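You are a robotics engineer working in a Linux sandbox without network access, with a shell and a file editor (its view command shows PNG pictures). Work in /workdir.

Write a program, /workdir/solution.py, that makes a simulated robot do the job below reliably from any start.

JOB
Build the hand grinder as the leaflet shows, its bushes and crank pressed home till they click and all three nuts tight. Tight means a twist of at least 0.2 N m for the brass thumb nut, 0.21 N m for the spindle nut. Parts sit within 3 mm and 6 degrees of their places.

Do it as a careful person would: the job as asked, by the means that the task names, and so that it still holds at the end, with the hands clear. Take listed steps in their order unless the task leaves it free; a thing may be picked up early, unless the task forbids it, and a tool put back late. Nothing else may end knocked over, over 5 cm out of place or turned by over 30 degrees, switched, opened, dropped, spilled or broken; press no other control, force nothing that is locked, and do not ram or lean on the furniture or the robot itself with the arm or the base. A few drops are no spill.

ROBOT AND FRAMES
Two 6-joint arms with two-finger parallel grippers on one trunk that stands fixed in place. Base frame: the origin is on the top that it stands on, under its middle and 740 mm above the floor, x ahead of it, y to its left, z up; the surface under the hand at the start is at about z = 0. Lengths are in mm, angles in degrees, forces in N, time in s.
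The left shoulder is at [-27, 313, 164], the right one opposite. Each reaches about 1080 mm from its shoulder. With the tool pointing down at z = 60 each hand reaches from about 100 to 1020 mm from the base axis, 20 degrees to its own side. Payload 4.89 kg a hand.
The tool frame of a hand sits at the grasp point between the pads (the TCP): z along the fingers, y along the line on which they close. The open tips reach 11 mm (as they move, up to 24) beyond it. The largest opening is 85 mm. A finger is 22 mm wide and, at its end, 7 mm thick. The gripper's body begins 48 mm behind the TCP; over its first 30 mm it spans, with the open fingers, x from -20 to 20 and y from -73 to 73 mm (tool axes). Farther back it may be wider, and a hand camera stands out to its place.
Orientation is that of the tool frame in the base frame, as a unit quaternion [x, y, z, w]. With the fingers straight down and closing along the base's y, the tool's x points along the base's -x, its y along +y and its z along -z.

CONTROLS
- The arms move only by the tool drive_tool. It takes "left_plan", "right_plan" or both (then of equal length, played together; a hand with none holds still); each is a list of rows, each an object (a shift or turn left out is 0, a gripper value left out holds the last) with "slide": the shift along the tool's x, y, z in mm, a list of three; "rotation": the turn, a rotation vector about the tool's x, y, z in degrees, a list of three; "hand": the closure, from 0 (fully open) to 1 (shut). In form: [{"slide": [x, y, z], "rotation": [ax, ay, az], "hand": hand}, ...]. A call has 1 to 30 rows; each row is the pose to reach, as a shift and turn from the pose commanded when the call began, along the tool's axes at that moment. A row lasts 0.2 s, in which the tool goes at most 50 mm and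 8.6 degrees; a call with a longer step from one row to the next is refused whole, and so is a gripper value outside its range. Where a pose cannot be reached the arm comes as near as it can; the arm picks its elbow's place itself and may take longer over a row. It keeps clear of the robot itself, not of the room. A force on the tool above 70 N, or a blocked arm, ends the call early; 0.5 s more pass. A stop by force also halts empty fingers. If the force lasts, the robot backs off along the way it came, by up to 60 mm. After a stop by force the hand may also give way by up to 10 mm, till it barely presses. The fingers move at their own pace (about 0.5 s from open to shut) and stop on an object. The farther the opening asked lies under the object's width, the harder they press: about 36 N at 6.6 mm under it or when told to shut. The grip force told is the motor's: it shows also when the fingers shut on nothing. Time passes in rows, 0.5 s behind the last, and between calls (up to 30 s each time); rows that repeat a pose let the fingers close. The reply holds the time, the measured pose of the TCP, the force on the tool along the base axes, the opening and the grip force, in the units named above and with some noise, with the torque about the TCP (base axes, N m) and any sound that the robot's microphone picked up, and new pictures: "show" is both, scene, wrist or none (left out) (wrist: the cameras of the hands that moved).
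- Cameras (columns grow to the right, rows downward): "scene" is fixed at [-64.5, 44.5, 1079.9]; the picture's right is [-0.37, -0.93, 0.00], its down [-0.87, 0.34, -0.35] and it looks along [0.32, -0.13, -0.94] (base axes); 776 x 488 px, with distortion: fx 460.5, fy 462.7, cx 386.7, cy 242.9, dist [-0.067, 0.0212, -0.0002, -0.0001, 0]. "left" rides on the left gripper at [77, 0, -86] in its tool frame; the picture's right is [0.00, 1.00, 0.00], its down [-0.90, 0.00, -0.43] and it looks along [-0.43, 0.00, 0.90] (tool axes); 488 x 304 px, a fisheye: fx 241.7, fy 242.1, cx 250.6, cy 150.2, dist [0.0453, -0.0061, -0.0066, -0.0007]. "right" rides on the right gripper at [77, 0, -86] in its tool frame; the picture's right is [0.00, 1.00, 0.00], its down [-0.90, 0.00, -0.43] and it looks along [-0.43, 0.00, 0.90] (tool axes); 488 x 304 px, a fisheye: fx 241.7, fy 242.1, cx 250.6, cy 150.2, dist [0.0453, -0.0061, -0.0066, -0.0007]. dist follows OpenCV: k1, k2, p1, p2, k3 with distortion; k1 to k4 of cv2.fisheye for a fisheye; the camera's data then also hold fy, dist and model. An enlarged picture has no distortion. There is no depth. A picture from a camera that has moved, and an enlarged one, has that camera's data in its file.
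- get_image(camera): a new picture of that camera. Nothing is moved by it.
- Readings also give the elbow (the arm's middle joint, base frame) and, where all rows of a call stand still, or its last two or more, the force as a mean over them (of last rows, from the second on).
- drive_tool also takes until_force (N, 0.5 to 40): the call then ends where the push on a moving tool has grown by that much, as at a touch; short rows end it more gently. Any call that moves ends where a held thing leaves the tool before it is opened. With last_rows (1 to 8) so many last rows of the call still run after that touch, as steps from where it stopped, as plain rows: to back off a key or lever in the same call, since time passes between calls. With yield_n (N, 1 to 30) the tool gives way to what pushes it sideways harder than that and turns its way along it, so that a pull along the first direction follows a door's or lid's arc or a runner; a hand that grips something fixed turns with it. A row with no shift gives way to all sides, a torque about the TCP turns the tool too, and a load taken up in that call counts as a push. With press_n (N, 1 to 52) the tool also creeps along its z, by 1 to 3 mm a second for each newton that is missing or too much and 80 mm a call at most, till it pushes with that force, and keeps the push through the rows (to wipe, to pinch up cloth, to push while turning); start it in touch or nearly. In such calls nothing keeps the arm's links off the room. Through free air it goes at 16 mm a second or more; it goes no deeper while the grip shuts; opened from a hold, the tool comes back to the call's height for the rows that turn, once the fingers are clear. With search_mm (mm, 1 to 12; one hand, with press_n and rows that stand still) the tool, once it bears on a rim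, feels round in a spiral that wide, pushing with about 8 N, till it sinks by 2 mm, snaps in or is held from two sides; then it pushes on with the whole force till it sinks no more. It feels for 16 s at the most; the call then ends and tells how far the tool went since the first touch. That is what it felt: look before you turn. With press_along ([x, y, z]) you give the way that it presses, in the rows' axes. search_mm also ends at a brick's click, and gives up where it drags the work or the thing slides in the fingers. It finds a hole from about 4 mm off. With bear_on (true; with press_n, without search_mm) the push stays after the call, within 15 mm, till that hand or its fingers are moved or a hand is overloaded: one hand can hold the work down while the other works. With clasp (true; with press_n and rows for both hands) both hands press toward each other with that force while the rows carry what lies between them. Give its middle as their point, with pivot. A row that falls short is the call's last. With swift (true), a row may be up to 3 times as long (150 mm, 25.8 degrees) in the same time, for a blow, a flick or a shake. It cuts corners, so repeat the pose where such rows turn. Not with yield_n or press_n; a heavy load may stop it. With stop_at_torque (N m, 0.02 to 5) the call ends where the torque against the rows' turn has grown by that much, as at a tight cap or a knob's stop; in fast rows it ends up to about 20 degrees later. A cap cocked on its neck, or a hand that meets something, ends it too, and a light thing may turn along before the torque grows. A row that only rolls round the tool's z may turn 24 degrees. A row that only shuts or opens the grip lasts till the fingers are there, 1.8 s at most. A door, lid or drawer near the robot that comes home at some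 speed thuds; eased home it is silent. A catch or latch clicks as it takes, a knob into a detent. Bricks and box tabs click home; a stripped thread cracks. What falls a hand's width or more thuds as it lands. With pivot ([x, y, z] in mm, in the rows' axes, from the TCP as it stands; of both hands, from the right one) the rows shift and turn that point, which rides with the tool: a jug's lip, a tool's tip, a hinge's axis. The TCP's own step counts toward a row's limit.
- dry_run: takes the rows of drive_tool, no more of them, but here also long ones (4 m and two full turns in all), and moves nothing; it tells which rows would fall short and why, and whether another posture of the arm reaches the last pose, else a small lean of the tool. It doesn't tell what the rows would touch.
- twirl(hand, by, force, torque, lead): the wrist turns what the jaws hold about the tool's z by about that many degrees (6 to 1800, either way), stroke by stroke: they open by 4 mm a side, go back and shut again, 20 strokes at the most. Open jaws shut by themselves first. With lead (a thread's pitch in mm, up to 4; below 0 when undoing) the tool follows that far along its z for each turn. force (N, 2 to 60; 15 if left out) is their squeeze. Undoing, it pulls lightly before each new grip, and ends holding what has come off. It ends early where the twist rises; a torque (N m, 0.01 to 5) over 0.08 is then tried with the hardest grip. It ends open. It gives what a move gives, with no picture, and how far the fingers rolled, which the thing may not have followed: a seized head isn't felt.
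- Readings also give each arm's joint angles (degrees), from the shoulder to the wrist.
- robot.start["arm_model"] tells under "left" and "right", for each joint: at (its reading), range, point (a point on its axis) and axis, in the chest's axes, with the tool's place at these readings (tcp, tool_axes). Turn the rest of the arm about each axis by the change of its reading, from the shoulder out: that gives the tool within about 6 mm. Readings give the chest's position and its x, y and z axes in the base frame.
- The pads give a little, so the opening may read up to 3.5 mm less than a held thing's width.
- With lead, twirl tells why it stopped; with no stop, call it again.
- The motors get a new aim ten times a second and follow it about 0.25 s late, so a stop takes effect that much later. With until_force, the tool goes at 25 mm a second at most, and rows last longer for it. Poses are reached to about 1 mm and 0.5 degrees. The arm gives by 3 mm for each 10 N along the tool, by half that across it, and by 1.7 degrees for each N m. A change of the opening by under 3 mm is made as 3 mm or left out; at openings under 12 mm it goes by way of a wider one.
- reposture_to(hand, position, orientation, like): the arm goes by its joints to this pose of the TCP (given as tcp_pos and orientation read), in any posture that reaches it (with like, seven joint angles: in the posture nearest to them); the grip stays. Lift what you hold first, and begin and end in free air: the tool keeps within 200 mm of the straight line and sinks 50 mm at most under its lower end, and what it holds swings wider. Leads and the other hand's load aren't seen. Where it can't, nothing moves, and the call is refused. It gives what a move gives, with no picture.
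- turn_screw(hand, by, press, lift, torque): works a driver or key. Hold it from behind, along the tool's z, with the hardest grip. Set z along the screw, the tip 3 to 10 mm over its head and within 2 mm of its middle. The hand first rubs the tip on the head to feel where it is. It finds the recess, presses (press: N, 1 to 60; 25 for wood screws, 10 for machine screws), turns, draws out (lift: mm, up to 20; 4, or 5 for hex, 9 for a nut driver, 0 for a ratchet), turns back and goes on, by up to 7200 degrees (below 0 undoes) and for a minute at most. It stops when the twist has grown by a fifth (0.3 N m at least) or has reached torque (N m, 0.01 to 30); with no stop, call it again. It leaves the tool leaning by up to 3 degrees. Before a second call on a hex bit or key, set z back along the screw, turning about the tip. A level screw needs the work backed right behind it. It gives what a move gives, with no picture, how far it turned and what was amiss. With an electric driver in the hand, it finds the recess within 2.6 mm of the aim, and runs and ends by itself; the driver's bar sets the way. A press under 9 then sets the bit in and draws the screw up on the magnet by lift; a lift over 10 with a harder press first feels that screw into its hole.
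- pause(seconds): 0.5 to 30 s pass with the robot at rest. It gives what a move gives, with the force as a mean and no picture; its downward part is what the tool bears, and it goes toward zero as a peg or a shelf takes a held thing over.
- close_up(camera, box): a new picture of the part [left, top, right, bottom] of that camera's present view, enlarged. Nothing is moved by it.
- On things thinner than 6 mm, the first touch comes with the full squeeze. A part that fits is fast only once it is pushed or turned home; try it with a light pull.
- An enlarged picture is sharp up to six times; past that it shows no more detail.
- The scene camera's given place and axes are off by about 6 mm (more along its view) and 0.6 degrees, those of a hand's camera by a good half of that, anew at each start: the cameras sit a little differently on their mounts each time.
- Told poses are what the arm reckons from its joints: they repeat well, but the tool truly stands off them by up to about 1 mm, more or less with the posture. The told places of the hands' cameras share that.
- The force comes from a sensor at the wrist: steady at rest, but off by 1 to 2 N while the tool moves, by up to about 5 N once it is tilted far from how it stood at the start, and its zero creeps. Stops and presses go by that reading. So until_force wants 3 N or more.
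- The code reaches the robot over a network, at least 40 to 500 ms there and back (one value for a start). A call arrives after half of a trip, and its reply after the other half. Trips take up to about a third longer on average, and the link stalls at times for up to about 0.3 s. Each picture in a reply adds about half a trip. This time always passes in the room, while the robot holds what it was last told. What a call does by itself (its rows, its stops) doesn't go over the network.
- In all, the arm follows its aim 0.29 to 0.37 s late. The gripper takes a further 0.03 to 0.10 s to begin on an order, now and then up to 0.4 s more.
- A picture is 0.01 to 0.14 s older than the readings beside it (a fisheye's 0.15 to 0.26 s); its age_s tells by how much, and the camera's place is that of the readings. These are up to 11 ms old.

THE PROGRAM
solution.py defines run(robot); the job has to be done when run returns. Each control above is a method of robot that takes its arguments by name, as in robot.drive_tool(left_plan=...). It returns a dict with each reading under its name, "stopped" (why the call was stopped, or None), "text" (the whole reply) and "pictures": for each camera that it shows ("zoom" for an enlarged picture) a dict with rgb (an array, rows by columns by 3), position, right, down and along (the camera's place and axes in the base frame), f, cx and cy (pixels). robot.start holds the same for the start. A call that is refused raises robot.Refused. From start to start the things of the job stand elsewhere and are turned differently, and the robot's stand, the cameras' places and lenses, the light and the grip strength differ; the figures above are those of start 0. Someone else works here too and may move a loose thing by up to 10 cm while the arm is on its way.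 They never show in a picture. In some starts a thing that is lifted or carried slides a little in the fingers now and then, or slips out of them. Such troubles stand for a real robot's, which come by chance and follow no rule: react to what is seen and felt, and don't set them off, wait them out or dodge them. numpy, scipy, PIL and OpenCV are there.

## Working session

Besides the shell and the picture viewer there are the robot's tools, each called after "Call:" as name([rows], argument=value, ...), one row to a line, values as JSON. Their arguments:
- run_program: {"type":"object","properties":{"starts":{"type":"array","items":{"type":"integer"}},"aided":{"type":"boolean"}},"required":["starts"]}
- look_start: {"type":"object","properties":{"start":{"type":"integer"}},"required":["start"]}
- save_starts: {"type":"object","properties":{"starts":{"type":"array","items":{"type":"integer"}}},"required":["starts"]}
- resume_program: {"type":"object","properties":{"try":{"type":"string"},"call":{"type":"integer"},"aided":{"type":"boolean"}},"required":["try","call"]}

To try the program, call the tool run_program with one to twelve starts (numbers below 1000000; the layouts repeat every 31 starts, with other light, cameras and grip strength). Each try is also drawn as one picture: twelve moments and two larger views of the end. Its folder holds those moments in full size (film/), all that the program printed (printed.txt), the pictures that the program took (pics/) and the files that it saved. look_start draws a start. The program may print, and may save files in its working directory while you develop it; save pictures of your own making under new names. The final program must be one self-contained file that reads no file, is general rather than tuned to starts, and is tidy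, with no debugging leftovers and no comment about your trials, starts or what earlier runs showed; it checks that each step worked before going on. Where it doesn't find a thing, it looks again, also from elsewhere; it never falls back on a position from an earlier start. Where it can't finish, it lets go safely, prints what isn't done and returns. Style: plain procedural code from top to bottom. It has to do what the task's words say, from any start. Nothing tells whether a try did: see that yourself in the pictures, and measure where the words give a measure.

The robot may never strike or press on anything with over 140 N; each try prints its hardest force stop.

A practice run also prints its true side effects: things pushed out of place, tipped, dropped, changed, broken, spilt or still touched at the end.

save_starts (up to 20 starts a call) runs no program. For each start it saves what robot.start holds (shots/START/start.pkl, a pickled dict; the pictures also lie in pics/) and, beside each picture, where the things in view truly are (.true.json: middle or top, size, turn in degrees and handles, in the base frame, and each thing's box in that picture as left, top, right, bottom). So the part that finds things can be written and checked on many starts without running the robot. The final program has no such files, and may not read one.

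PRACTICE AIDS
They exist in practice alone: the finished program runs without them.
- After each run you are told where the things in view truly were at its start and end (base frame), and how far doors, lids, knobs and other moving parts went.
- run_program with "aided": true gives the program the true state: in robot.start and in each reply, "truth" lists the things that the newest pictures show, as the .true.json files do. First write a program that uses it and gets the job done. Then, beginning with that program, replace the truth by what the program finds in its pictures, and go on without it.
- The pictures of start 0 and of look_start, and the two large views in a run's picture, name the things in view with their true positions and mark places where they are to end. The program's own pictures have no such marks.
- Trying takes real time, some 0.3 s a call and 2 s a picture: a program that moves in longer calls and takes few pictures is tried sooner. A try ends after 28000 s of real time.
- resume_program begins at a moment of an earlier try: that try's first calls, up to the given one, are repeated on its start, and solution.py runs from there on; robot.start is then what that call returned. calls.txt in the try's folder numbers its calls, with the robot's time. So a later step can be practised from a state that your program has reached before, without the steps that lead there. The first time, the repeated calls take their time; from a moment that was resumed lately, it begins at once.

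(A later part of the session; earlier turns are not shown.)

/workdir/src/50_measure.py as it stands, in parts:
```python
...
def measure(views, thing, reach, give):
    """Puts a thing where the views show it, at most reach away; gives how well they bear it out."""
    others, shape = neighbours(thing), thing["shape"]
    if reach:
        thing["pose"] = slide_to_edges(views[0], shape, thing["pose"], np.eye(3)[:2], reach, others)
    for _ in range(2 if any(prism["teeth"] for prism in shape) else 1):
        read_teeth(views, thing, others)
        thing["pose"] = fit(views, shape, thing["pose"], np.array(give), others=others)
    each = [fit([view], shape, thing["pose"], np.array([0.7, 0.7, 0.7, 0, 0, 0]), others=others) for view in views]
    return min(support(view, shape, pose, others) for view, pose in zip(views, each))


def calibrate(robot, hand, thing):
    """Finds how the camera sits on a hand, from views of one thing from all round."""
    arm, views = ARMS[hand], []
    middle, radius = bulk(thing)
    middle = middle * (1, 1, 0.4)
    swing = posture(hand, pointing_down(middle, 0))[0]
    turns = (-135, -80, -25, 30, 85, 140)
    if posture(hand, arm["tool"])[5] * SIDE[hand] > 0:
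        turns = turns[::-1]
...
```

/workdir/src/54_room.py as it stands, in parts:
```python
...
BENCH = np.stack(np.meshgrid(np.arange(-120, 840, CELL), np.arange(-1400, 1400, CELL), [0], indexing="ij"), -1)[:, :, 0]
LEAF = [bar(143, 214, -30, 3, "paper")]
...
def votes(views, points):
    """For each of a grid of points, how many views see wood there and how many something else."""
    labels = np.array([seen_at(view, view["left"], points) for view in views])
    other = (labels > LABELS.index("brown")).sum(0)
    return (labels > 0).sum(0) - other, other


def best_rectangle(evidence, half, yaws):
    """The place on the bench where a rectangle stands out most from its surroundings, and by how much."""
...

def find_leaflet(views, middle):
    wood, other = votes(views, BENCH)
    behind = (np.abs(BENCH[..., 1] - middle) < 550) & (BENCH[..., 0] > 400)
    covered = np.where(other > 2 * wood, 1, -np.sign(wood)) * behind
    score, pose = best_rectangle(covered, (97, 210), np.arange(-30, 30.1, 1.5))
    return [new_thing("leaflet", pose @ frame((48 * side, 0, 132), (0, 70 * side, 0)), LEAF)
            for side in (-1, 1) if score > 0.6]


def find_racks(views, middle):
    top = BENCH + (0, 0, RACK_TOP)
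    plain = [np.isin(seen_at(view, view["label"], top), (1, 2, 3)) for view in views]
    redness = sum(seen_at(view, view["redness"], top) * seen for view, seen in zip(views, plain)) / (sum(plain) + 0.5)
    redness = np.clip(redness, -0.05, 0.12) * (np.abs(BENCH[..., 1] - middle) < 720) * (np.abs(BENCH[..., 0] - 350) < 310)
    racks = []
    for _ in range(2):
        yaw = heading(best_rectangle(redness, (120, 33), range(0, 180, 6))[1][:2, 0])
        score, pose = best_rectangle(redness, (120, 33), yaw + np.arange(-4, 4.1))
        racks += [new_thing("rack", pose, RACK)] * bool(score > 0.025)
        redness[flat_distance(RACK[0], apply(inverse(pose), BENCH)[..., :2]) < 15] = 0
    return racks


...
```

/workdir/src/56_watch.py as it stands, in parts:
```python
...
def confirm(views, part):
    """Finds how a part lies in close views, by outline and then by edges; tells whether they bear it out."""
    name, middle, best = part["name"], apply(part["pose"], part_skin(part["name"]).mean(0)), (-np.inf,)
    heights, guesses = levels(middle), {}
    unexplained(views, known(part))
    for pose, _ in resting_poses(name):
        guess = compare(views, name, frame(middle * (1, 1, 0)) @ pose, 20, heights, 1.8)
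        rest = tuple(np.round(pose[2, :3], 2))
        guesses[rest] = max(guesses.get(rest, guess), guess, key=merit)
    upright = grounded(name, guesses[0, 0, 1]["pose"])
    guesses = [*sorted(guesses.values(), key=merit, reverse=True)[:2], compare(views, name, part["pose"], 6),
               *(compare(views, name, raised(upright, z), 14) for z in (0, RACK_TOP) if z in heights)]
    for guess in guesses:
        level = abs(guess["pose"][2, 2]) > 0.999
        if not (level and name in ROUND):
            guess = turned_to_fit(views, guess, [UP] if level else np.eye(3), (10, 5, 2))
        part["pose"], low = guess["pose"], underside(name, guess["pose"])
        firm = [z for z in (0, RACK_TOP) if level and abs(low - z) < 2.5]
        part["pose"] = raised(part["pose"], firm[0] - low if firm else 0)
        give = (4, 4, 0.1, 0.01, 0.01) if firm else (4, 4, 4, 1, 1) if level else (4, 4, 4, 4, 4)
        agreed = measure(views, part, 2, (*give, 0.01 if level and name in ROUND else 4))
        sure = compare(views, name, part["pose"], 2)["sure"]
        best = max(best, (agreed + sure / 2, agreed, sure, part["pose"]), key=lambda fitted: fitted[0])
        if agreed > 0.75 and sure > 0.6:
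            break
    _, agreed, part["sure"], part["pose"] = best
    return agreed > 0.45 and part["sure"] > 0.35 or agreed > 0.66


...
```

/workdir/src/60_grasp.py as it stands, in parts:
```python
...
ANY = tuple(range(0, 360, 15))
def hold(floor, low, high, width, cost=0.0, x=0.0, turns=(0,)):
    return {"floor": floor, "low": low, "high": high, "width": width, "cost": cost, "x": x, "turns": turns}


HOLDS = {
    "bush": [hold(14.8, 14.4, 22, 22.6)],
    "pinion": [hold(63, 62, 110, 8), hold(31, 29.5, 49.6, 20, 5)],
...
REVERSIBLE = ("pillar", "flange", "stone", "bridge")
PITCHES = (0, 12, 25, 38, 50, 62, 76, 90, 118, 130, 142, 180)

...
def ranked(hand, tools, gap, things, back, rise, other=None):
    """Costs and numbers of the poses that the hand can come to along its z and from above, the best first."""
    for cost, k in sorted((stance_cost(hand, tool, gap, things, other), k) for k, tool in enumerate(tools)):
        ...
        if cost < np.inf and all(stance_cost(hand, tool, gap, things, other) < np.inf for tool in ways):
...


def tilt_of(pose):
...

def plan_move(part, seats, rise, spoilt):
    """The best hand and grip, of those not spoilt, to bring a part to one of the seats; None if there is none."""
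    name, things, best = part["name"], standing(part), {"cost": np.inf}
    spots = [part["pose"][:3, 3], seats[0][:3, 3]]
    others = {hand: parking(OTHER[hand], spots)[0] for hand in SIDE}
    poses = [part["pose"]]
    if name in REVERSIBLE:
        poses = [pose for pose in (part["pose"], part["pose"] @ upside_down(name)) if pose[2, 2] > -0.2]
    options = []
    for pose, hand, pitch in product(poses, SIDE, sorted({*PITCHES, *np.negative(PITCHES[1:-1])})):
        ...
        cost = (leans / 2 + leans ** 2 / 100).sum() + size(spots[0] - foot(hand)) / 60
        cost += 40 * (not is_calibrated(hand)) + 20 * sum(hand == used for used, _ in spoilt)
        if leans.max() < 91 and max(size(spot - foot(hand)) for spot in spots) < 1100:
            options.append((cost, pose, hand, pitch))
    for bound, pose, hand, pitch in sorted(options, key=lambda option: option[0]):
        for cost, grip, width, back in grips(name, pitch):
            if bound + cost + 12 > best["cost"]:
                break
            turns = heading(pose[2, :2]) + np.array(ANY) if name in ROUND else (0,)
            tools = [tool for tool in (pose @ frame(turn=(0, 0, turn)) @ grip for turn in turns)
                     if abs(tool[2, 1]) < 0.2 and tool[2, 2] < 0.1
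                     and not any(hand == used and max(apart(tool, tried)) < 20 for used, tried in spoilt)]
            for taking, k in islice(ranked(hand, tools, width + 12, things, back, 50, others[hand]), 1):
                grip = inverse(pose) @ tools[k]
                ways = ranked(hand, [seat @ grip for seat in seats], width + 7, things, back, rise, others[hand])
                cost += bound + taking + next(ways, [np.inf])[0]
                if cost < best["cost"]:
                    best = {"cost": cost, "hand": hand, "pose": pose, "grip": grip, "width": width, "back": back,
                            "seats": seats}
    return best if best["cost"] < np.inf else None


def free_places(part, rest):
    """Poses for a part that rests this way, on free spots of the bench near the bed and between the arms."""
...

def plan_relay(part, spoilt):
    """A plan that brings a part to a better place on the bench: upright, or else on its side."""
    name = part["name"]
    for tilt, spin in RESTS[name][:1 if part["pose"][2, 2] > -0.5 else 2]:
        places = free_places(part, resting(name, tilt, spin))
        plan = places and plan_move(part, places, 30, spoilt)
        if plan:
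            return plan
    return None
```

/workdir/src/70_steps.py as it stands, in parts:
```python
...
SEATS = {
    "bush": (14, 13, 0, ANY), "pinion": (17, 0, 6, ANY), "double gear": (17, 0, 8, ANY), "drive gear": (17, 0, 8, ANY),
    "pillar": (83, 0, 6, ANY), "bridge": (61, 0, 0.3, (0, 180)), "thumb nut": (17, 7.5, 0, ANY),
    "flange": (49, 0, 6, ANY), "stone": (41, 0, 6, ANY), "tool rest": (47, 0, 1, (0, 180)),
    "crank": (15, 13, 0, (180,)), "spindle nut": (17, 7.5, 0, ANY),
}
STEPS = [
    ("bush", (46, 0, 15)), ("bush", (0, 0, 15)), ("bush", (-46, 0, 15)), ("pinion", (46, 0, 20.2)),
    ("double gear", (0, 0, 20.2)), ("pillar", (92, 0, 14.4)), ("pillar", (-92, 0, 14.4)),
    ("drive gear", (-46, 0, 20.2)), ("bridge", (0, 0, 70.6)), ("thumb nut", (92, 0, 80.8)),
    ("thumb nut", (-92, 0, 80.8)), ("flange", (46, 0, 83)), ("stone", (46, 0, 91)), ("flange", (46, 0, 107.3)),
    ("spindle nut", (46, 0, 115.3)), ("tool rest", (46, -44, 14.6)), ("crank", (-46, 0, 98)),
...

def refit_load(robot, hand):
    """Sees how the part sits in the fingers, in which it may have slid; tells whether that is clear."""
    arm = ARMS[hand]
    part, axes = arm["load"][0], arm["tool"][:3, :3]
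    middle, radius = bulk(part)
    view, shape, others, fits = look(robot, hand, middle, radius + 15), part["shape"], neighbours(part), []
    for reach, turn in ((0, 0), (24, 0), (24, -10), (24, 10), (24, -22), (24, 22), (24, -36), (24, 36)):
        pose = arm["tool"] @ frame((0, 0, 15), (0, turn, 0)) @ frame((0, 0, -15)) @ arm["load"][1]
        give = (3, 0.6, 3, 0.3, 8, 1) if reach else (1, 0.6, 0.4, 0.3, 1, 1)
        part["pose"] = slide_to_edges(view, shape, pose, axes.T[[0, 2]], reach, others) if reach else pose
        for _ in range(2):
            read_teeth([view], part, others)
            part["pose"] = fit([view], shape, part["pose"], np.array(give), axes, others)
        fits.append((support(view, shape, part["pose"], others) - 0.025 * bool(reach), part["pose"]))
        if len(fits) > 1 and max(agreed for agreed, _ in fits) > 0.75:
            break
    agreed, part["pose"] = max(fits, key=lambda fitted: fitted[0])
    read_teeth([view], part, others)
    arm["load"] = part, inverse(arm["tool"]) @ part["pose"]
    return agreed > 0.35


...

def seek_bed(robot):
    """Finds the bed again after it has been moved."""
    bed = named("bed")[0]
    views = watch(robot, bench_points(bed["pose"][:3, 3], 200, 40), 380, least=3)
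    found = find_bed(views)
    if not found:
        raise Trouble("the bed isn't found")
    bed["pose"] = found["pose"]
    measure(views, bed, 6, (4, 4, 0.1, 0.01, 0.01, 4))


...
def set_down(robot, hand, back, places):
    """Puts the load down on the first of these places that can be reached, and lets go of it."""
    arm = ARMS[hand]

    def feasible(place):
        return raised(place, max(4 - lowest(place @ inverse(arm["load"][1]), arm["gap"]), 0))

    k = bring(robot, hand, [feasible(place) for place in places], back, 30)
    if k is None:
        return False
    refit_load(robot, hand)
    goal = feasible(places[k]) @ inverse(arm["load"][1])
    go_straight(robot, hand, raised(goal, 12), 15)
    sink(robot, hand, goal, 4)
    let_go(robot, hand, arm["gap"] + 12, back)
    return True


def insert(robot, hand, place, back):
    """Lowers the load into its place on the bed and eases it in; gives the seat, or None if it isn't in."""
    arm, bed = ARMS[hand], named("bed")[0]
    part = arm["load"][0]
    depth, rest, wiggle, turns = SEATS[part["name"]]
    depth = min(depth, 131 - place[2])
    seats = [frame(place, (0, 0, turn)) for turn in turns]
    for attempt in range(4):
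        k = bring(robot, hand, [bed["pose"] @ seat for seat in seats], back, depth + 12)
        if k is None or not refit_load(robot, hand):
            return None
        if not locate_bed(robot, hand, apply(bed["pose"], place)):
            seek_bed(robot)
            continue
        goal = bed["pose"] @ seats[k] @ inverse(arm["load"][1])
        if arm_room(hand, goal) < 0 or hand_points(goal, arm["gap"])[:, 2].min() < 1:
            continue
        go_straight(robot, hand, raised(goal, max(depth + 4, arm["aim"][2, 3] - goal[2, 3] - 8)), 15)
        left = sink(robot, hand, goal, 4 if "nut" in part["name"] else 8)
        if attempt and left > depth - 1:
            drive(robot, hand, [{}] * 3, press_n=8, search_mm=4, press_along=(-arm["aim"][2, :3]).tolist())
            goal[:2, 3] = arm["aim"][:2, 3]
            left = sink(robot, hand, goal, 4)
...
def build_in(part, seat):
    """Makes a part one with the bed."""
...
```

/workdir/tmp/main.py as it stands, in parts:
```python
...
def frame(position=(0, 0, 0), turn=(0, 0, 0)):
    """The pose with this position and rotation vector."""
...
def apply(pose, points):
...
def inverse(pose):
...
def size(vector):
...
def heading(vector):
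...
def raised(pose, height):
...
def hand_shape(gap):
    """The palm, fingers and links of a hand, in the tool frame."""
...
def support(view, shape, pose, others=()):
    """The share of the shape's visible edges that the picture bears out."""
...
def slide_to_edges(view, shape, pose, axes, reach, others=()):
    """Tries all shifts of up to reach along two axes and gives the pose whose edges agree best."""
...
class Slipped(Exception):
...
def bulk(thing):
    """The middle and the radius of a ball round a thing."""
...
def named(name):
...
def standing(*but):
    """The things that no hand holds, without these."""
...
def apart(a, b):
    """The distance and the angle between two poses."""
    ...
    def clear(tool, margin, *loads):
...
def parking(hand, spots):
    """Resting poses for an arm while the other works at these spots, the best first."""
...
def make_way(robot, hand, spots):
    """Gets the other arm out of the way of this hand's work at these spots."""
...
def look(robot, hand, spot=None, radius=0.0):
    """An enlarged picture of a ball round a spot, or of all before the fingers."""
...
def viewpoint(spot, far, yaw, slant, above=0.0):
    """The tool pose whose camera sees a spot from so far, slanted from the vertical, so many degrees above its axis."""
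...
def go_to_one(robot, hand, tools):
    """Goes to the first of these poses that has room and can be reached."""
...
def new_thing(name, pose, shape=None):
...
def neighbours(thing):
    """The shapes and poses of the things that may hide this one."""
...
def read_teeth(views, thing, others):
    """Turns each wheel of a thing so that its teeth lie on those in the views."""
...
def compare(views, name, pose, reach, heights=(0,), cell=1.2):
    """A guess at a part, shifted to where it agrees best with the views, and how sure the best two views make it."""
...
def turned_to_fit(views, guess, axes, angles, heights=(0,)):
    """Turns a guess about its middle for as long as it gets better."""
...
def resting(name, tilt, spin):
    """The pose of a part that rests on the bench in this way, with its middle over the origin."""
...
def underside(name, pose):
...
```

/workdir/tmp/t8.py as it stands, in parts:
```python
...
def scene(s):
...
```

View /workdir/tmp/a.png

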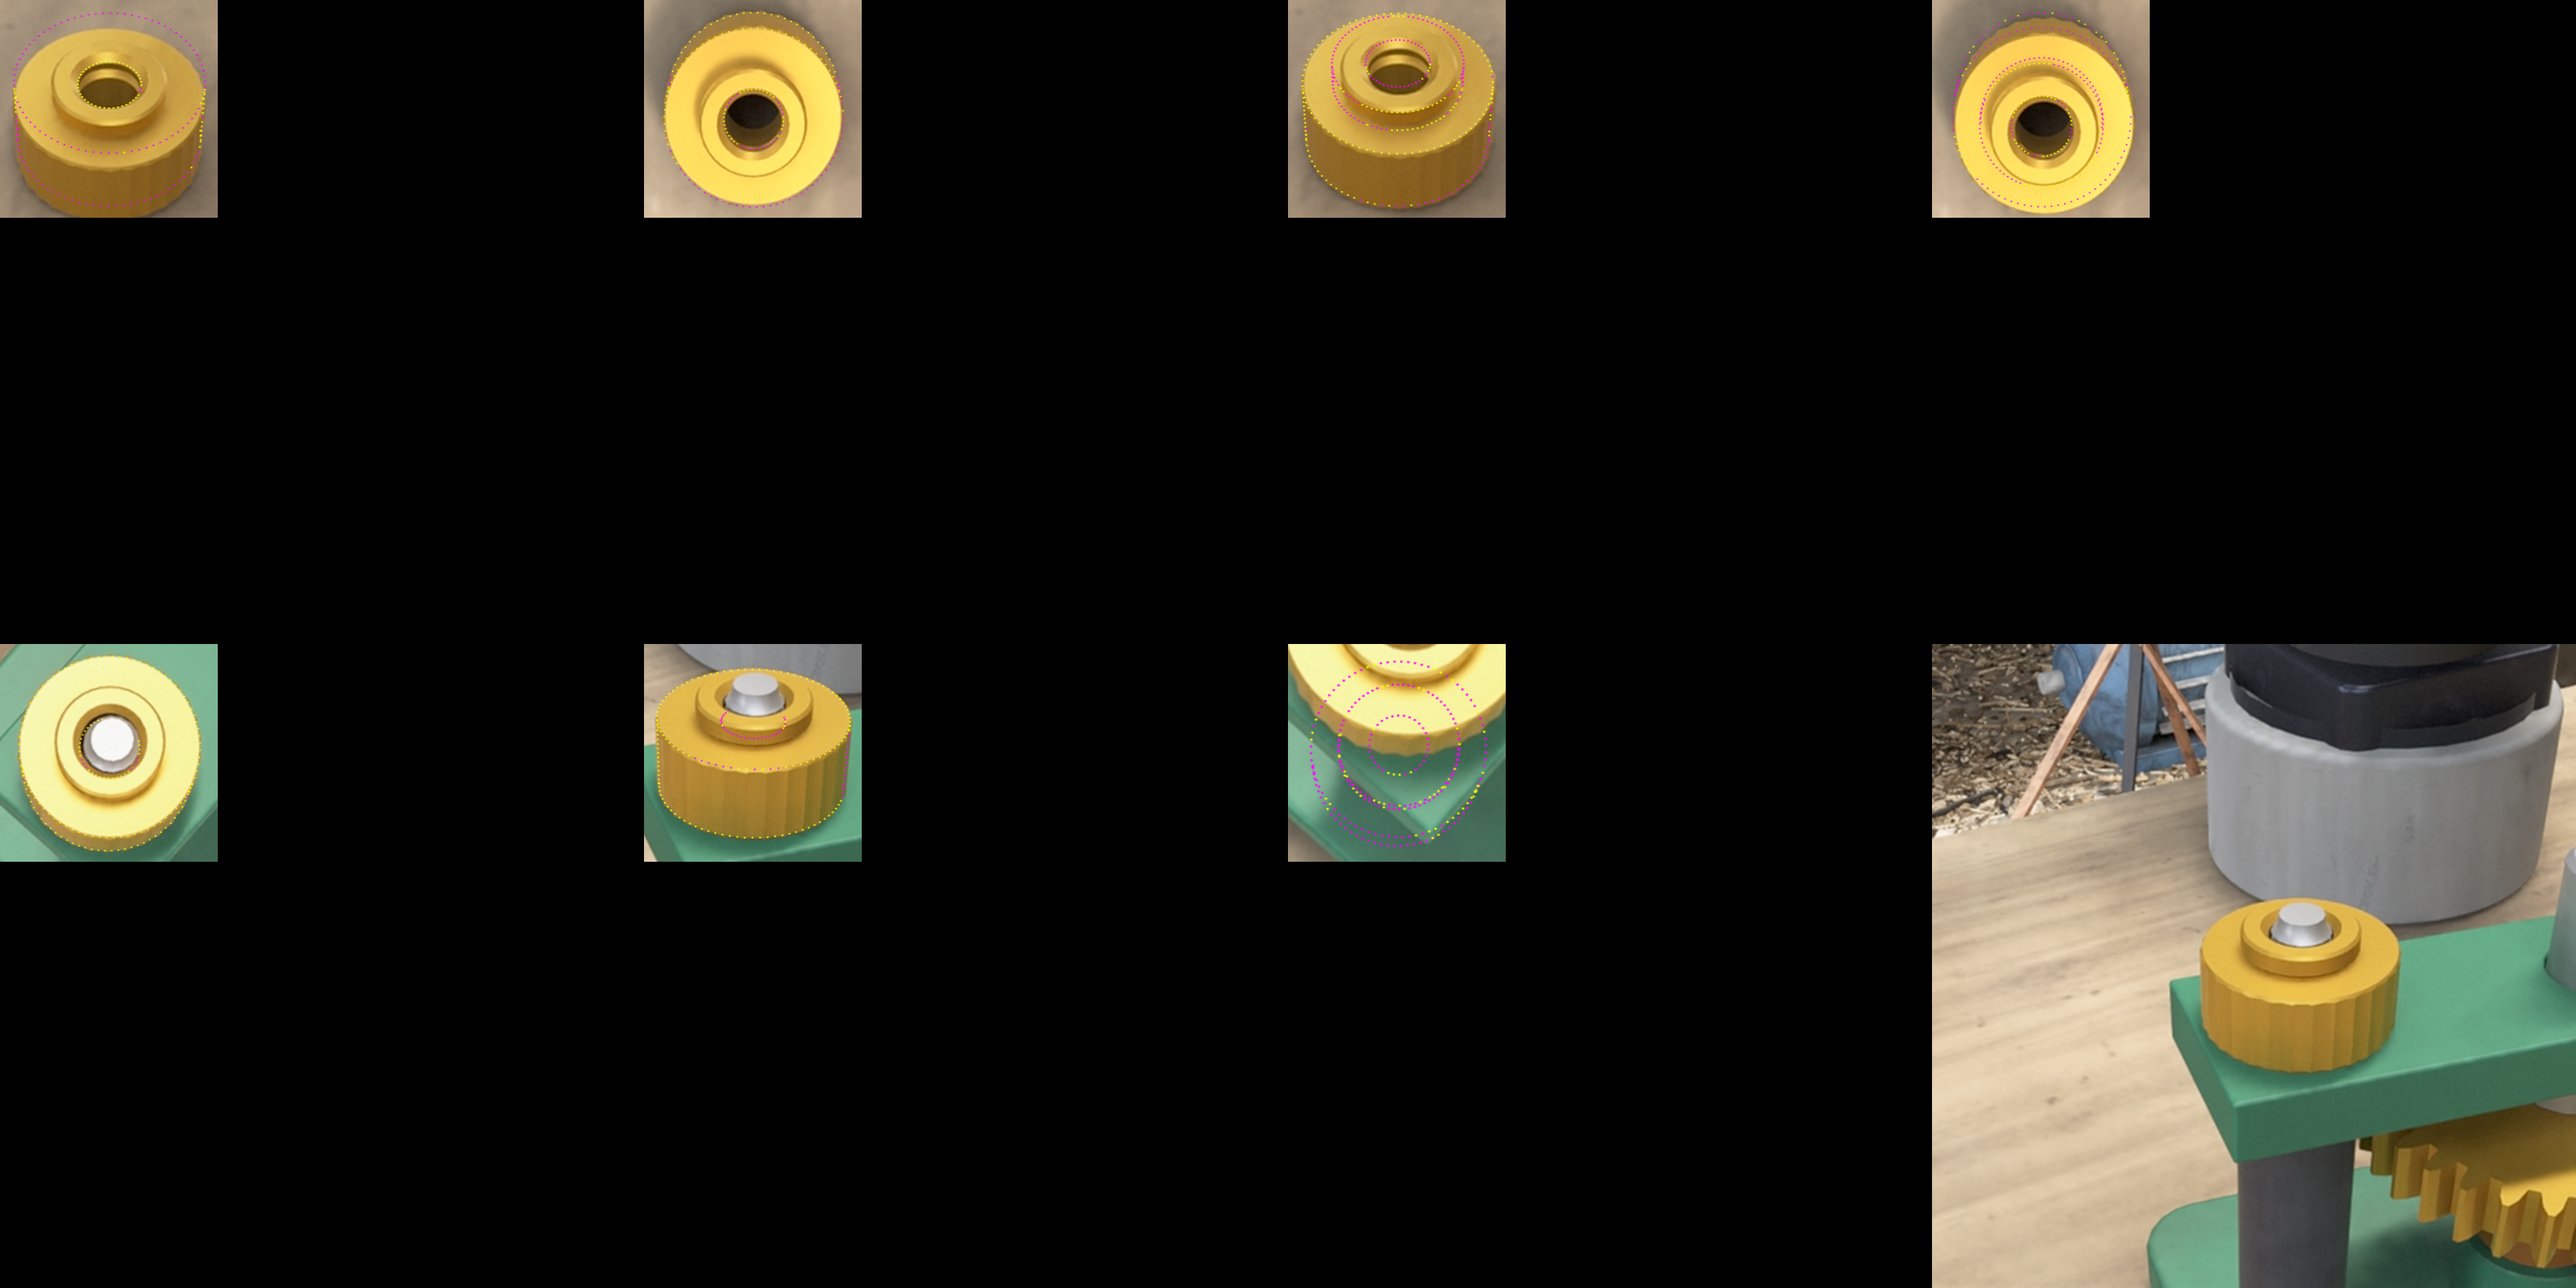

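```bash
cd /workdir; python - <<'EOF'
p='src/50_measure.py'; s=open(p).read()
old=s[s.index("    each = [fit([view]"):s.index("def calibrate")]
new='''    agreed = []
    for view in views:
        shift = (fit([view], shape, thing["pose"], np.array([0.7, 0.7, 0.7, 0, 0, 0]), others=others) - thing["pose"])[:3, 3]
        shift *= min(1, 0.7 * view["slack"] / max(size(shift), 0.1))
        agreed.append(support(view, shape, frame(shift) @ thing["pose"], others))
    return min(agreed)


'''
s=s.replace(old,new); open(p,'w').write(s)
p='src/56_watch.py'; s=open(p).read()
old=s[s.index("    for guess in guesses:\n        level ="):s.index("    _, agreed, part[\"sure\"], part[\"pose\"] = best")]
new='''    for guess, leaning in product(guesses, (False, True)):
        level = abs(guess["pose"][2, 2]) > 0.999
        if level and leaning:
            continue
        if not (level and name in ROUND):
            guess = turned_to_fit(views, guess, np.eye(3) if leaning else [UP], (10, 5, 2))
        low = underside(name, guess["pose"])
        firm = [z for z in (0, RACK_TOP) if not leaning and abs(low - z) < (2.5 if level else 6)]
        part["pose"] = raised(guess["pose"], firm[0] - low if firm else 0)
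        give = (4, 4, 0.1, 0.01, 0.01) if firm and level else (4, 4, 4, 4, 4) if leaning else (4, 4, 4, 1, 1)
        agreed = measure(views, part, 2, (*give, 0.01 if level and name in ROUND else 4))
        if not level:
            agreed = measure(views, part, 0, (2,) * 6)
        sure = compare(views, name, part["pose"], 2)["sure"]
        best = max(best, (agreed + sure / 2, agreed, sure, part["pose"]), key=lambda fitted: fitted[0])
        if agreed > 0.75 and sure > 0.6:
            break
'''
s=s.replace(old,new); open(p,'w').write(s)
EOF
python tmp/t15.py tilted | grep -v "041_start11/i[23][2-9]\|034_start4/i\(1[0-9][0-9][0-9]\|[789][0-9][0-9]\)"; python tmp/t15.py ghost; python tmp/t15.py level > tmp/level.txt; wc -l tmp/level.txt; awk '{for(i=1;i<=NF;i++) if($i ~ /^ag/){a=substr($i,3)+0; if(a<0.55) print}}' tmp/level.txt; grep -v " t[01] " tmp/level.txt
```

```text
033_start1/i171.pkl bush True ag0.70 s0.96 t75 (75, 1.3) 0.7s
034_start12/i245.pkl double gear True ag0.68 s0.91 t32 (32, 0.9) 1.9s
034_start4/i289.pkl pillar True ag0.85 s0.90 t91 (90, 0.4) 0.2s
034_start4/i615.pkl thumb nut True ag0.60 s0.96 t180 (180, 0.9) 0.2s
038_start0/i262.pkl double gear True ag0.61 s0.82 t33 (33, 1.3) 2.1s
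038_start5/i215.pkl pinion True ag0.66 s0.84 t98 (98, 1.8) 1.2s
038_start5/i255.pkl double gear True ag0.53 s0.90 t30 (32, 2.0) 1.9s
038_start5/i348.pkl drive gear True ag0.82 s0.78 t46 (46, 1.0) 1.0s
038_start7/i336.pkl drive gear True ag0.80 s0.78 t46 (46, 0.9) 1.0s
041_start11/i208.pkl bush True ag0.78 s0.83 t180 (180, 0.7) 0.1s
041_start11/i313.pkl bush True ag0.78 s0.88 t180 (180, 0.5) 0.1s
041_start13/i283.pkl pinion True ag0.58 s0.81 t98 (98, 1.1) 1.3s
041_start13/i349.pkl pinion True ag0.64 s0.76 t97 (99, 1.8) 1.3s
041_start13/i380.pkl double gear True ag0.65 s0.89 t31 (32, 0.7) 2.0s
041_start13/i542.pkl double gear True ag0.57 s0.90 t32 (32, 0.4) 1.9s
041_start13/i656.pkl double gear True ag0.66 s0.89 t31 (32, 1.4) 2.0s
041_start5/i331.pkl pinion True ag0.69 s0.83 t99 (98, 2.3) 1.2s
033_start12/i603.pkl crank True ag0.73 s0.66 t0 None 0.9s
033_start12/i639.pkl crank True ag0.70 s0.60 t0 None 1.1s
033_start12/i681.pkl crank True ag0.68 s0.55 t0 None 1.3s
033_start12/i720.pkl crank True ag0.71 s0.53 t0 None 1.1s
033_start12/i764.pkl crank False ag0.39 s0.53 t1 None 1.0s
033_start12/i784.pkl crank False ag0.34 s0.17 t91 None 1.9s
033_start12/i886.pkl crank False ag0.32 s0.18 t93 None 1.7s
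034_start12/i1081.pkl spindle nut False ag0.39 s0.48 t90 None 0.4s
034_start12/i604.pkl crank True ag0.72 s0.67 t0 None 0.9s
034_start12/i636.pkl spindle nut True ag0.90 s0.94 t0 None 0.1s
034_start12/i743.pkl spindle nut True ag0.83 s0.10 t1 None 0.6s
034_start12/i872.pkl spindle nut False ag0.44 s0.37 t89 None 0.6s
034_start12/i987.pkl spindle nut False ag0.32 s-0.60 t88 None 0.4s
034_start3/i623.pkl crank True ag0.63 s0.72 t0 None 1.1s
034_start3/i656.pkl spindle nut True ag0.84 s0.94 t0 None 0.1s
034_start3/i762.pkl spindle nut True ag0.83 s0.22 t1 None 0.5s
034_start3/i889.pkl spindle nut False ag0.26 s0.53 t103 None 0.7s
034_start4/i317.pkl pillar False ag0.24 s0.65 t94 None 0.4s
034_start8/i655.pkl crank True ag0.70 s0.70 t0 None 1.1s
034_start8/i689.pkl spindle nut True ag0.81 s0.90 t0 None 0.1s
034_start8/i797.pkl spindle nut False ag0.65 s0.25 t0 None 0.5s
038_start0/i617.pkl spindle nut True ag0.90 s0.95 t0 None 0.1s
038_start0/i737.pkl crank True ag0.73 s0.70 t0 None 0.8s
038_start0/i762.pkl crank True ag0.73 s0.69 t22 None 1.0s
038_start19/i593.pkl spindle nut True ag0.89 s0.96 t0 None 0.1s
038_start19/i710.pkl crank True ag0.72 s0.69 t0 None 0.8s
038_start2/i228.pkl spindle nut False ag0.44 s0.59 t90 None 0.6s
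038_start5/i243.pkl double gear False ag0.18 s0.13 t105 None 1.8s
038_start7/i578.pkl spindle nut True ag0.86 s0.91 t0 None 0.1s
038_start7/i738.pkl crank True ag0.71 s0.74 t0 None 0.8s
041_start13/i334.pkl pinion False ag0.29 s0.09 t96 None 1.0s
041_start13/i386.pkl tool rest False ag0.43 s0.53 t180 None 0.8s
041_start13/i399.pkl double gear False ag0.27 s0.43 t125 None 2.3s
041_start13/i496.pkl double gear False ag0.25 s0.51 t126 None 2.4s
041_start13/i514.pkl double gear False ag0.23 s0.40 t31 None 2.0s
041_start13/i533.pkl double gear False ag0.28 s0.42 t126 None 2.0s
041_start13/i668.pkl double gear False ag0.27 s0.47 t123 None 2.4s
041_start17/i691.pkl spindle nut True ag0.86 s0.97 t0 None 0.1s
041_start17/i816.pkl crank True ag0.64 s0.63 t0 None 1.1s
041_start5/i814.pkl crank True ag0.74 s0.74 t0 None 0.9s
241 tmp/level.txt
032_start12/i370.pkl thumb nut False ag0.00 s0.00 t99 (0, 53.1) 0.5s
034_start12/i233.pkl double gear False ag0.23 s-0.48 t49 (0, 9.9) 2.0s
034_start3/i442.pkl thumb nut False ag0.08 s-0.80 t0 (0, 29.7) 0.4s
038_start0/i104.pkl bush False ag0.23 s-1.40 t0 (0, 31.4) 0.5s
032_start12/i370.pkl thumb nut False ag0.00 s0.00 t99 (0, 53.1) 0.5s
034_start12/i233.pkl double gear False ag0.23 s-0.48 t49 (0, 9.9) 2.0s
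```

```bash
cd /workdir; python - <<'EOF'
p='src/54_room.py'; s=open(p).read()
old=s[s.index("def find_leaflet"):s.index("def find_racks")]
new='''def find_leaflet(views, middle):
    """The two leaves of the leaflet, or else a block over all the bench where it may stand."""
    wood, other = votes(views, BENCH)
    behind = (np.abs(BENCH[..., 1] - middle) < 550) & (BENCH[..., 0] > 400)
    covered = np.where(other > 2 * wood, 1, -np.sign(wood)) * behind
    score, pose = best_rectangle(covered, (97, 210), np.arange(-30, 30.1, 1.5))
    if score < 0.6:
        return [new_thing("unknown", frame((680, middle, 0)), [bar(100, 400, 0, 275, "paper")])]
    return [new_thing("leaflet", pose @ frame((48 * side, 0, 132), (0, 70 * side, 0)), LEAF) for side in (-1, 1)]


'''
s=s.replace(old,new); open(p,'w').write(s)

p='src/60_grasp.py'; s=open(p).read()
s=s.replace('''    "bush": [hold(14.8, 14.4, 22, 22.6)],''','''    "bush": [hold(14.8, 14.4, 22, 22.6), hold(1.2, 0, 7, 15.2, 30)],''')
s=s.replace("PITCHES = (0, 12, 25, 38, 50, 62, 76, 90, 118, 130, 142, 180)","PITCHES = (0, 12, 25, 38, 50, 62, 76, 90, 104, 118, 130, 142, 155, 168, 180)")
old=s[s.index("def plan_relay"):]
new='''def plan_relay(part, spoilt):
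    """A plan that brings a part to a better place on the bench, and as near to upright as can be."""
    name = part["name"]
    for tilt, spin in RESTS[name]:
        places = tilt < tilt_of(part["pose"]) + 15 and free_places(part, resting(name, tilt, spin))
        plan = places and plan_move(part, places, 30, spoilt)
        if plan:
            return plan
    return None
'''
s=s.replace(old,new); open(p,'w').write(s)

p='src/70_steps.py'; s=open(p).read()
old=s[s.index("def refit_load"):s.index("def seek_bed")]
new='''def refit_load(robot, hand, side_views=()):
    """Sees how the part sits in the fingers, in which it may have slid; tells whether that is clear."""
    arm = ARMS[hand]
    part, axes = arm["load"][0], arm["tool"][:3, :3]
    middle, radius = bulk(part)
    views, shape, others, fits = [*side_views, look(robot, hand, middle, radius + 15)], part["shape"], neighbours(part), []
    for reach, turn in ((0, 0), (24, 0), (24, -10), (24, 10), (24, -22), (24, 22), (24, -36), (24, 36)):
        pose = arm["tool"] @ frame((0, 0, 15), (0, turn, 0)) @ frame((0, 0, -15)) @ arm["load"][1]
        give = (3, 0.6, 3, 0.3, 8, 1) if reach else (1, 0.6, 0.4, 0.3, 1, 1)
        part["pose"] = slide_to_edges(views[0], shape, pose, axes.T[[0, 2]], reach, others) if reach else pose
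        for _ in range(2):
            read_teeth(views, part, others)
            part["pose"] = fit(views, shape, part["pose"], np.array(give), axes, others)
        agreed = np.mean([support(view, shape, part["pose"], others) for view in views])
        fits.append((agreed - 0.025 * bool(reach) - abs(turn) / 500, part["pose"]))
        if len(fits) > 1 and max(agreed for agreed, _ in fits) > 0.75:
            break
    agreed, part["pose"] = max(fits, key=lambda fitted: fitted[0])
    read_teeth(views, part, others)
    arm["load"] = part, inverse(arm["tool"]) @ part["pose"]
    return agreed > 0.35


def locate_bed(robot, hand, spot):
    """Measures the bed anew from where the hand is; gives the view, or None if the bed isn't there."""
    bed, other = named("bed")[0], ARMS[OTHER[hand]]
    view, before = look(robot, hand, spot, 110), bed["pose"]
    view["blockers"] += [(hand_shape(other["gap"]) + WRIST_SHAPE, other["tool"])] * bool(other["load"])
    for reach in (0, 14):
        bed["pose"] = raised(before, -before[2, 3])
        if measure([view], bed, reach, (2, 2, 0.3, 0.01, 0.01, 1.5)) > 0.45:
            return view
    bed["pose"] = before
    return None


def look_from_side(robot, hand):
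    """A view of a hand's load from the other hand, set right by the bed in it; in a list that may be empty."""
    bed, middle = named("bed")[0], bulk(ARMS[hand]["load"][0])[0]
    known_pose, yaw = bed["pose"], heading(ARMS[hand]["tool"][:2, 1])
    tools = [viewpoint(middle, far, yaw + side + more, slant, 14)
             for more, slant, far, side in product((0, 25, -25, 50, -50), (65, 45), (240, 320), (0, 180))]
    view = go_to_one(robot, OTHER[hand], tools) and locate_bed(robot, OTHER[hand], middle * (1, 1, 0.7))
    make_way(robot, hand, [middle])
    if not view:
        return []
    view["pose"], bed["pose"] = known_pose @ inverse(bed["pose"]) @ view["pose"], known_pose
    return [view]


'''
s=s.replace(old,new)
old=s[s.index("        if k is None or not refit_load(robot, hand):\n            return None"):s.index('        goal = bed["pose"] @ seats[k] @ inverse(arm["load"][1])')]
new='''        if k is None:
            return None
        if not locate_bed(robot, hand, apply(bed["pose"], place)):
            seek_bed(robot)
            continue
        in_doubt = attempt or tilt_of(arm["tool"]) < 150
        if not refit_load(robot, hand, look_from_side(robot, hand) if in_doubt else ()):
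            continue
'''
s=s.replace(old,new); open(p,'w').write(s)
EOF
cat > tmp/t17.py <<'EOF'
"""Plan chains for each part in each rest."""
import sys; sys.path.insert(0,'dev'); sys.path.insert(0,'tmp')
from fd import *
import t8
s=int(sys.argv[1]); only=sys.argv[2:]
t8.scene(s); bed=named('bed')[0]; rng=np.random.default_rng(s); seen=set()
for name,place in STEPS:
    parts=named(name)
    part=parts[0] if parts else new_thing(name,frame())
    if not parts: THINGS.append(part)
    if name not in seen and (not only or name in only):
        seen.add(name); out=[]; t0=time.time()
        for tl,spin in RESTS[name][1:]:
            for rep in range(2):
                pl=free_places(part,resting(name,tl,spin)); part['pose']=pl[rng.integers(len(pl))]; chain=f'{tl}'
                for k in range(4):
                    depth,rest,_,turns=SEATS[name]
                    plan=plan_move(part,[bed['pose']@frame(place,(0,0,t)) for t in turns],min(depth,131-place[2])+12,[])
                    if plan: chain+=f">IN(p{180-tilt_of(plan['grip']):.0f},c{plan['cost']:.0f})"; break
                    plan=plan_relay(part,[])
                    if not plan: chain+='>NONE'; break
                    h=plan['hand']; tools=[q@plan['grip'] for q in plan['seats']]
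                    _,j=next(ranked(h,tools,plan['width']+7,standing(part),plan['back'],30,parking(OTHER[h],[part['pose'][:3,3]])[0]))
                    part['pose']=plan['seats'][j]; chain+=f">{tilt(part['pose'])}(p{180-tilt_of(plan['grip']):.0f})"
                out.append(chain)
        print(name,' | '.join(out),f'{time.time()-t0:.0f}s',flush=True)
    build_in(part,frame(place,(0,0,SEATS[name][3][0])))
EOF
(timeout 560 python tmp/t17.py 4 > tmp/o1.txt 2>&1 &  timeout 560 python tmp/t17.py 11 > tmp/o2.txt 2>&1; wait); cat tmp/o1.txt tmp/o2.txt
```

```text
bush 76>IN(p50,c143) | 76>IN(p50,c153) | 180>180(p180)>180(p180)>180(p180)>180(p180) | 180>180(p180)>180(p180)>180(p180)>180(p180) 43s
pinion 98>IN(p50,c131) | 98>IN(p50,c130) 6s
double gear 32>IN(p12,c54) | 32>IN(p12,c55) | 90>IN(p76,c141) | 90>IN(p62,c126) | 125>32(p90)>IN(p12,c55) | 125>32(p90)>IN(p12,c55) 46s
pillar 90>IN(p38,c130) | 90>IN(p50,c131) 27s
drive gear 47>IN(p25,c67) | 47>IN(p25,c67) | 90>IN(p50,c120) | 90>IN(p62,c129) | 120>IN(p62,c172) | 120>IN(p62,c174) 39s
bridge 90>NONE | 90>NONE 2s
thumb nut 90>IN(p62,c152) | 90>IN(p76,c163) | 180>180(p180)>180(p180)>180(p180)>180(p180) | 180>180(p180)>180(p180)>180(p180)>180(p180) 105s
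flange 90>IN(p50,c150) | 90>IN(p38,c146) 11s
stone 90>IN(p50,c134) | 90>IN(p38,c126) 21s
spindle nut 90>IN(p76,c172) | 90>IN(p62,c144) | 180>180(p180)>180(p180)>180(p180)>180(p180) | 180>180(p180)>180(p180)>180(p180)>180(p180) 105s
tool rest 80>0(p62)>IN(p0,c42) | 80>0(p38)>IN(p0,c42) | 84>IN(p62,c131) | 84>IN(p50,c123) | 180>80(p130)>0(p38)>IN(p0,c38) | 180>80(p130)>0(p38)>IN(p0,c38) 63s
bush 76>IN(p62,c158) | 76>IN(p62,c158) | 180>180(p180)>180(p180)>180(p180)>180(p180) | 180>180(p180)>180(p180)>180(p180)>180(p180) 35s
pinion 98>IN(p76,c159) | 98>IN(p76,c159) 4s
double gear 32>IN(p12,c53) | 32>IN(p12,c55) | 90>IN(p50,c129) | 90>IN(p62,c127) | 125>NONE | 125>NONE 26s
pillar 90>IN(p38,c128) | 90>IN(p50,c131) 30s
drive gear 47>IN(p25,c64) | 47>IN(p25,c71) | 90>IN(p62,c137) | 90>IN(p38,c122) | 120>IN(p76,c179) | 120>0(p90)>IN(p0,c30) 42s
bridge 90>NONE | 90>NONE 2s
thumb nut 90>IN(p76,c169) | 90>IN(p62,c149) | 180>180(p180)>180(p180)>180(p180)>180(p180) | 180>180(p180)>180(p180)>180(p180)>180(p180) 91s
flange 90>IN(p62,c152) | 90>IN(p50,c148) 11s
stone 90>IN(p38,c123) | 90>IN(p50,c127) 16s
spindle nut 90>IN(p62,c154) | 90>IN(p62,c145) | 180>180(p180)>180(p180)>180(p180)>180(p180) | 180>90(p155)>IN(p62,c148) 72s
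tool rest 80>0(p38)>IN(p0,c44) | 80>0(p38)>IN(p0,c42) | 84>IN(p38,c140) | 84>IN(p38,c132) | 180>80(p142)>0(p50)>IN(p0,c42) | 180>180(p168)>80(p130)>0(p38)>IN(p0,c42) 107s
```

```bash
cd /workdir; python - <<'EOF'
p='src/60_grasp.py'; s=open(p).read()
old=s[s.index('            turns = heading(pose[2, :2]) + np.array(ANY)'):s.index('    return best if best["cost"] < np.inf else None')]
new='''            turns = heading(pose[2, :2]) + np.array(ANY) if name in ROUND else (0,)
            tools = [tool for tool in (pose @ frame(turn=(0, 0, turn)) @ grip for turn in turns)
                     if abs(tool[2, 1]) < 0.2 and tool[2, 2] < 0.1
                     and not any(hand == used and max(apart(tool, tried)) < 20 for used, tried in spoilt)]
            for taking, k in islice(ranked(hand, tools, width + 12, things, back, 50, others[hand]), 1):
                ends = [raised(seat, fall) @ grip for seat in seats]
                cost += bound + taking + next(ranked(hand, ends, width + 7, things, back, rise, others[hand]), [np.inf])[0]
                if cost < best["cost"]:
                    held = inverse(pose) @ tools[k]
                    best = {"cost": cost, "hand": hand, "pose": pose, "grip": held, "width": width, "back": back,
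                            "seats": [seat @ grip @ inverse(held) for seat in seats]}
'''
s=s.replace(old,new)
s=s.replace('''def plan_move(part, seats, rise, spoilt):
    """The best hand and grip, of those not spoilt, to bring a part to one of the seats; None if there is none."""''','''def plan_move(part, seats, rise, spoilt, fall=0.0):
    """The best hand and grip, of those not spoilt, to bring a part to one of the seats, or None.

    The part comes to the seat from rise above it, and may be let go with fall still to go.
    """''')
s=s.replace("plan_move(part, places, 30, spoilt)","plan_move(part, places, 30, spoilt, 7 * (0 < tilt < 180))")
open(p,'w').write(s)
EOF
sed -i 's/tools=\[q@plan/tools=[raised(q,7)@plan/; s/for rep in range(2):/for rep in range(2 if tl>100 or name=="crank" else 0):/' tmp/t17.py
(timeout 560 python tmp/t17.py 4 > tmp/o1.txt 2>&1 &  timeout 560 python tmp/t17.py 11 > tmp/o2.txt 2>&1; wait); cat tmp/o1.txt tmp/o2.txt
```

```text
bush 180>76(p130)>IN(p76,c175) | 180>76(p130)>IN(p76,c175) 7s
pinion  0s
double gear 125>IN(p90,c255) | 125>IN(p90,c256) 1s
pillar  0s
drive gear 120>IN(p62,c179) | 120>IN(p62,c169) 8s
bridge  0s
thumb nut 180>90(p142)>IN(p76,c167) | 180>90(p142)>IN(p62,c150) 17s
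flange  0s
stone  0s
spindle nut 180>90(p142)>IN(p62,c148) | 180>90(p142)>IN(p62,c148) 23s
tool rest 180>80(p130)>0(p38)>IN(p0,c38) | 180>84(p142)>IN(p50,c127) 36s
crank 23>IN(p12,c59) | 23>IN(p12,c56) | 90>IN(p62,c164) | 90>IN(p62,c153) | 90>0(p50)>IN(p0,c39) | 90>0(p62)>IN(p0,c43) | 141>141(p142)>141(p142)>141(p142)>141(p142) | 141>141(p142)>141(p142)>141(p142)>141(p142) 284s
bush 180>76(p130)>IN(p50,c145) | 180>76(p130)>IN(p50,c145) 7s
pinion  0s
double gear 125>IN(p90,c255) | 125>32(p90)>IN(p12,c55) 9s
pillar  0s
drive gear 120>47(p104)>IN(p25,c71) | 120>47(p104)>IN(p25,c71) 17s
bridge  0s
thumb nut 180>90(p142)>IN(p62,c158) | 180>90(p142)>IN(p62,c158) 17s
flange  0s
stone  0s
spindle nut 180>90(p142)>IN(p62,c154) | 180>90(p142)>IN(p50,c148) 27s
tool rest 180>84(p130)>IN(p38,c134) | 180>80(p130)>0(p50)>IN(p0,c44) 43s
crank 23>IN(p12,c52) | 23>IN(p12,c56) | 90>90(p90)>IN(p38,c149) | 90>IN(p62,c181) | 90>IN(p38,c148) | 90>IN(p50,c153) | 141>141(p142)>141(p142)>141(p142)>141(p142) | 141>141(p142)>141(p142)>141(p142)>141(p142) 260s
```

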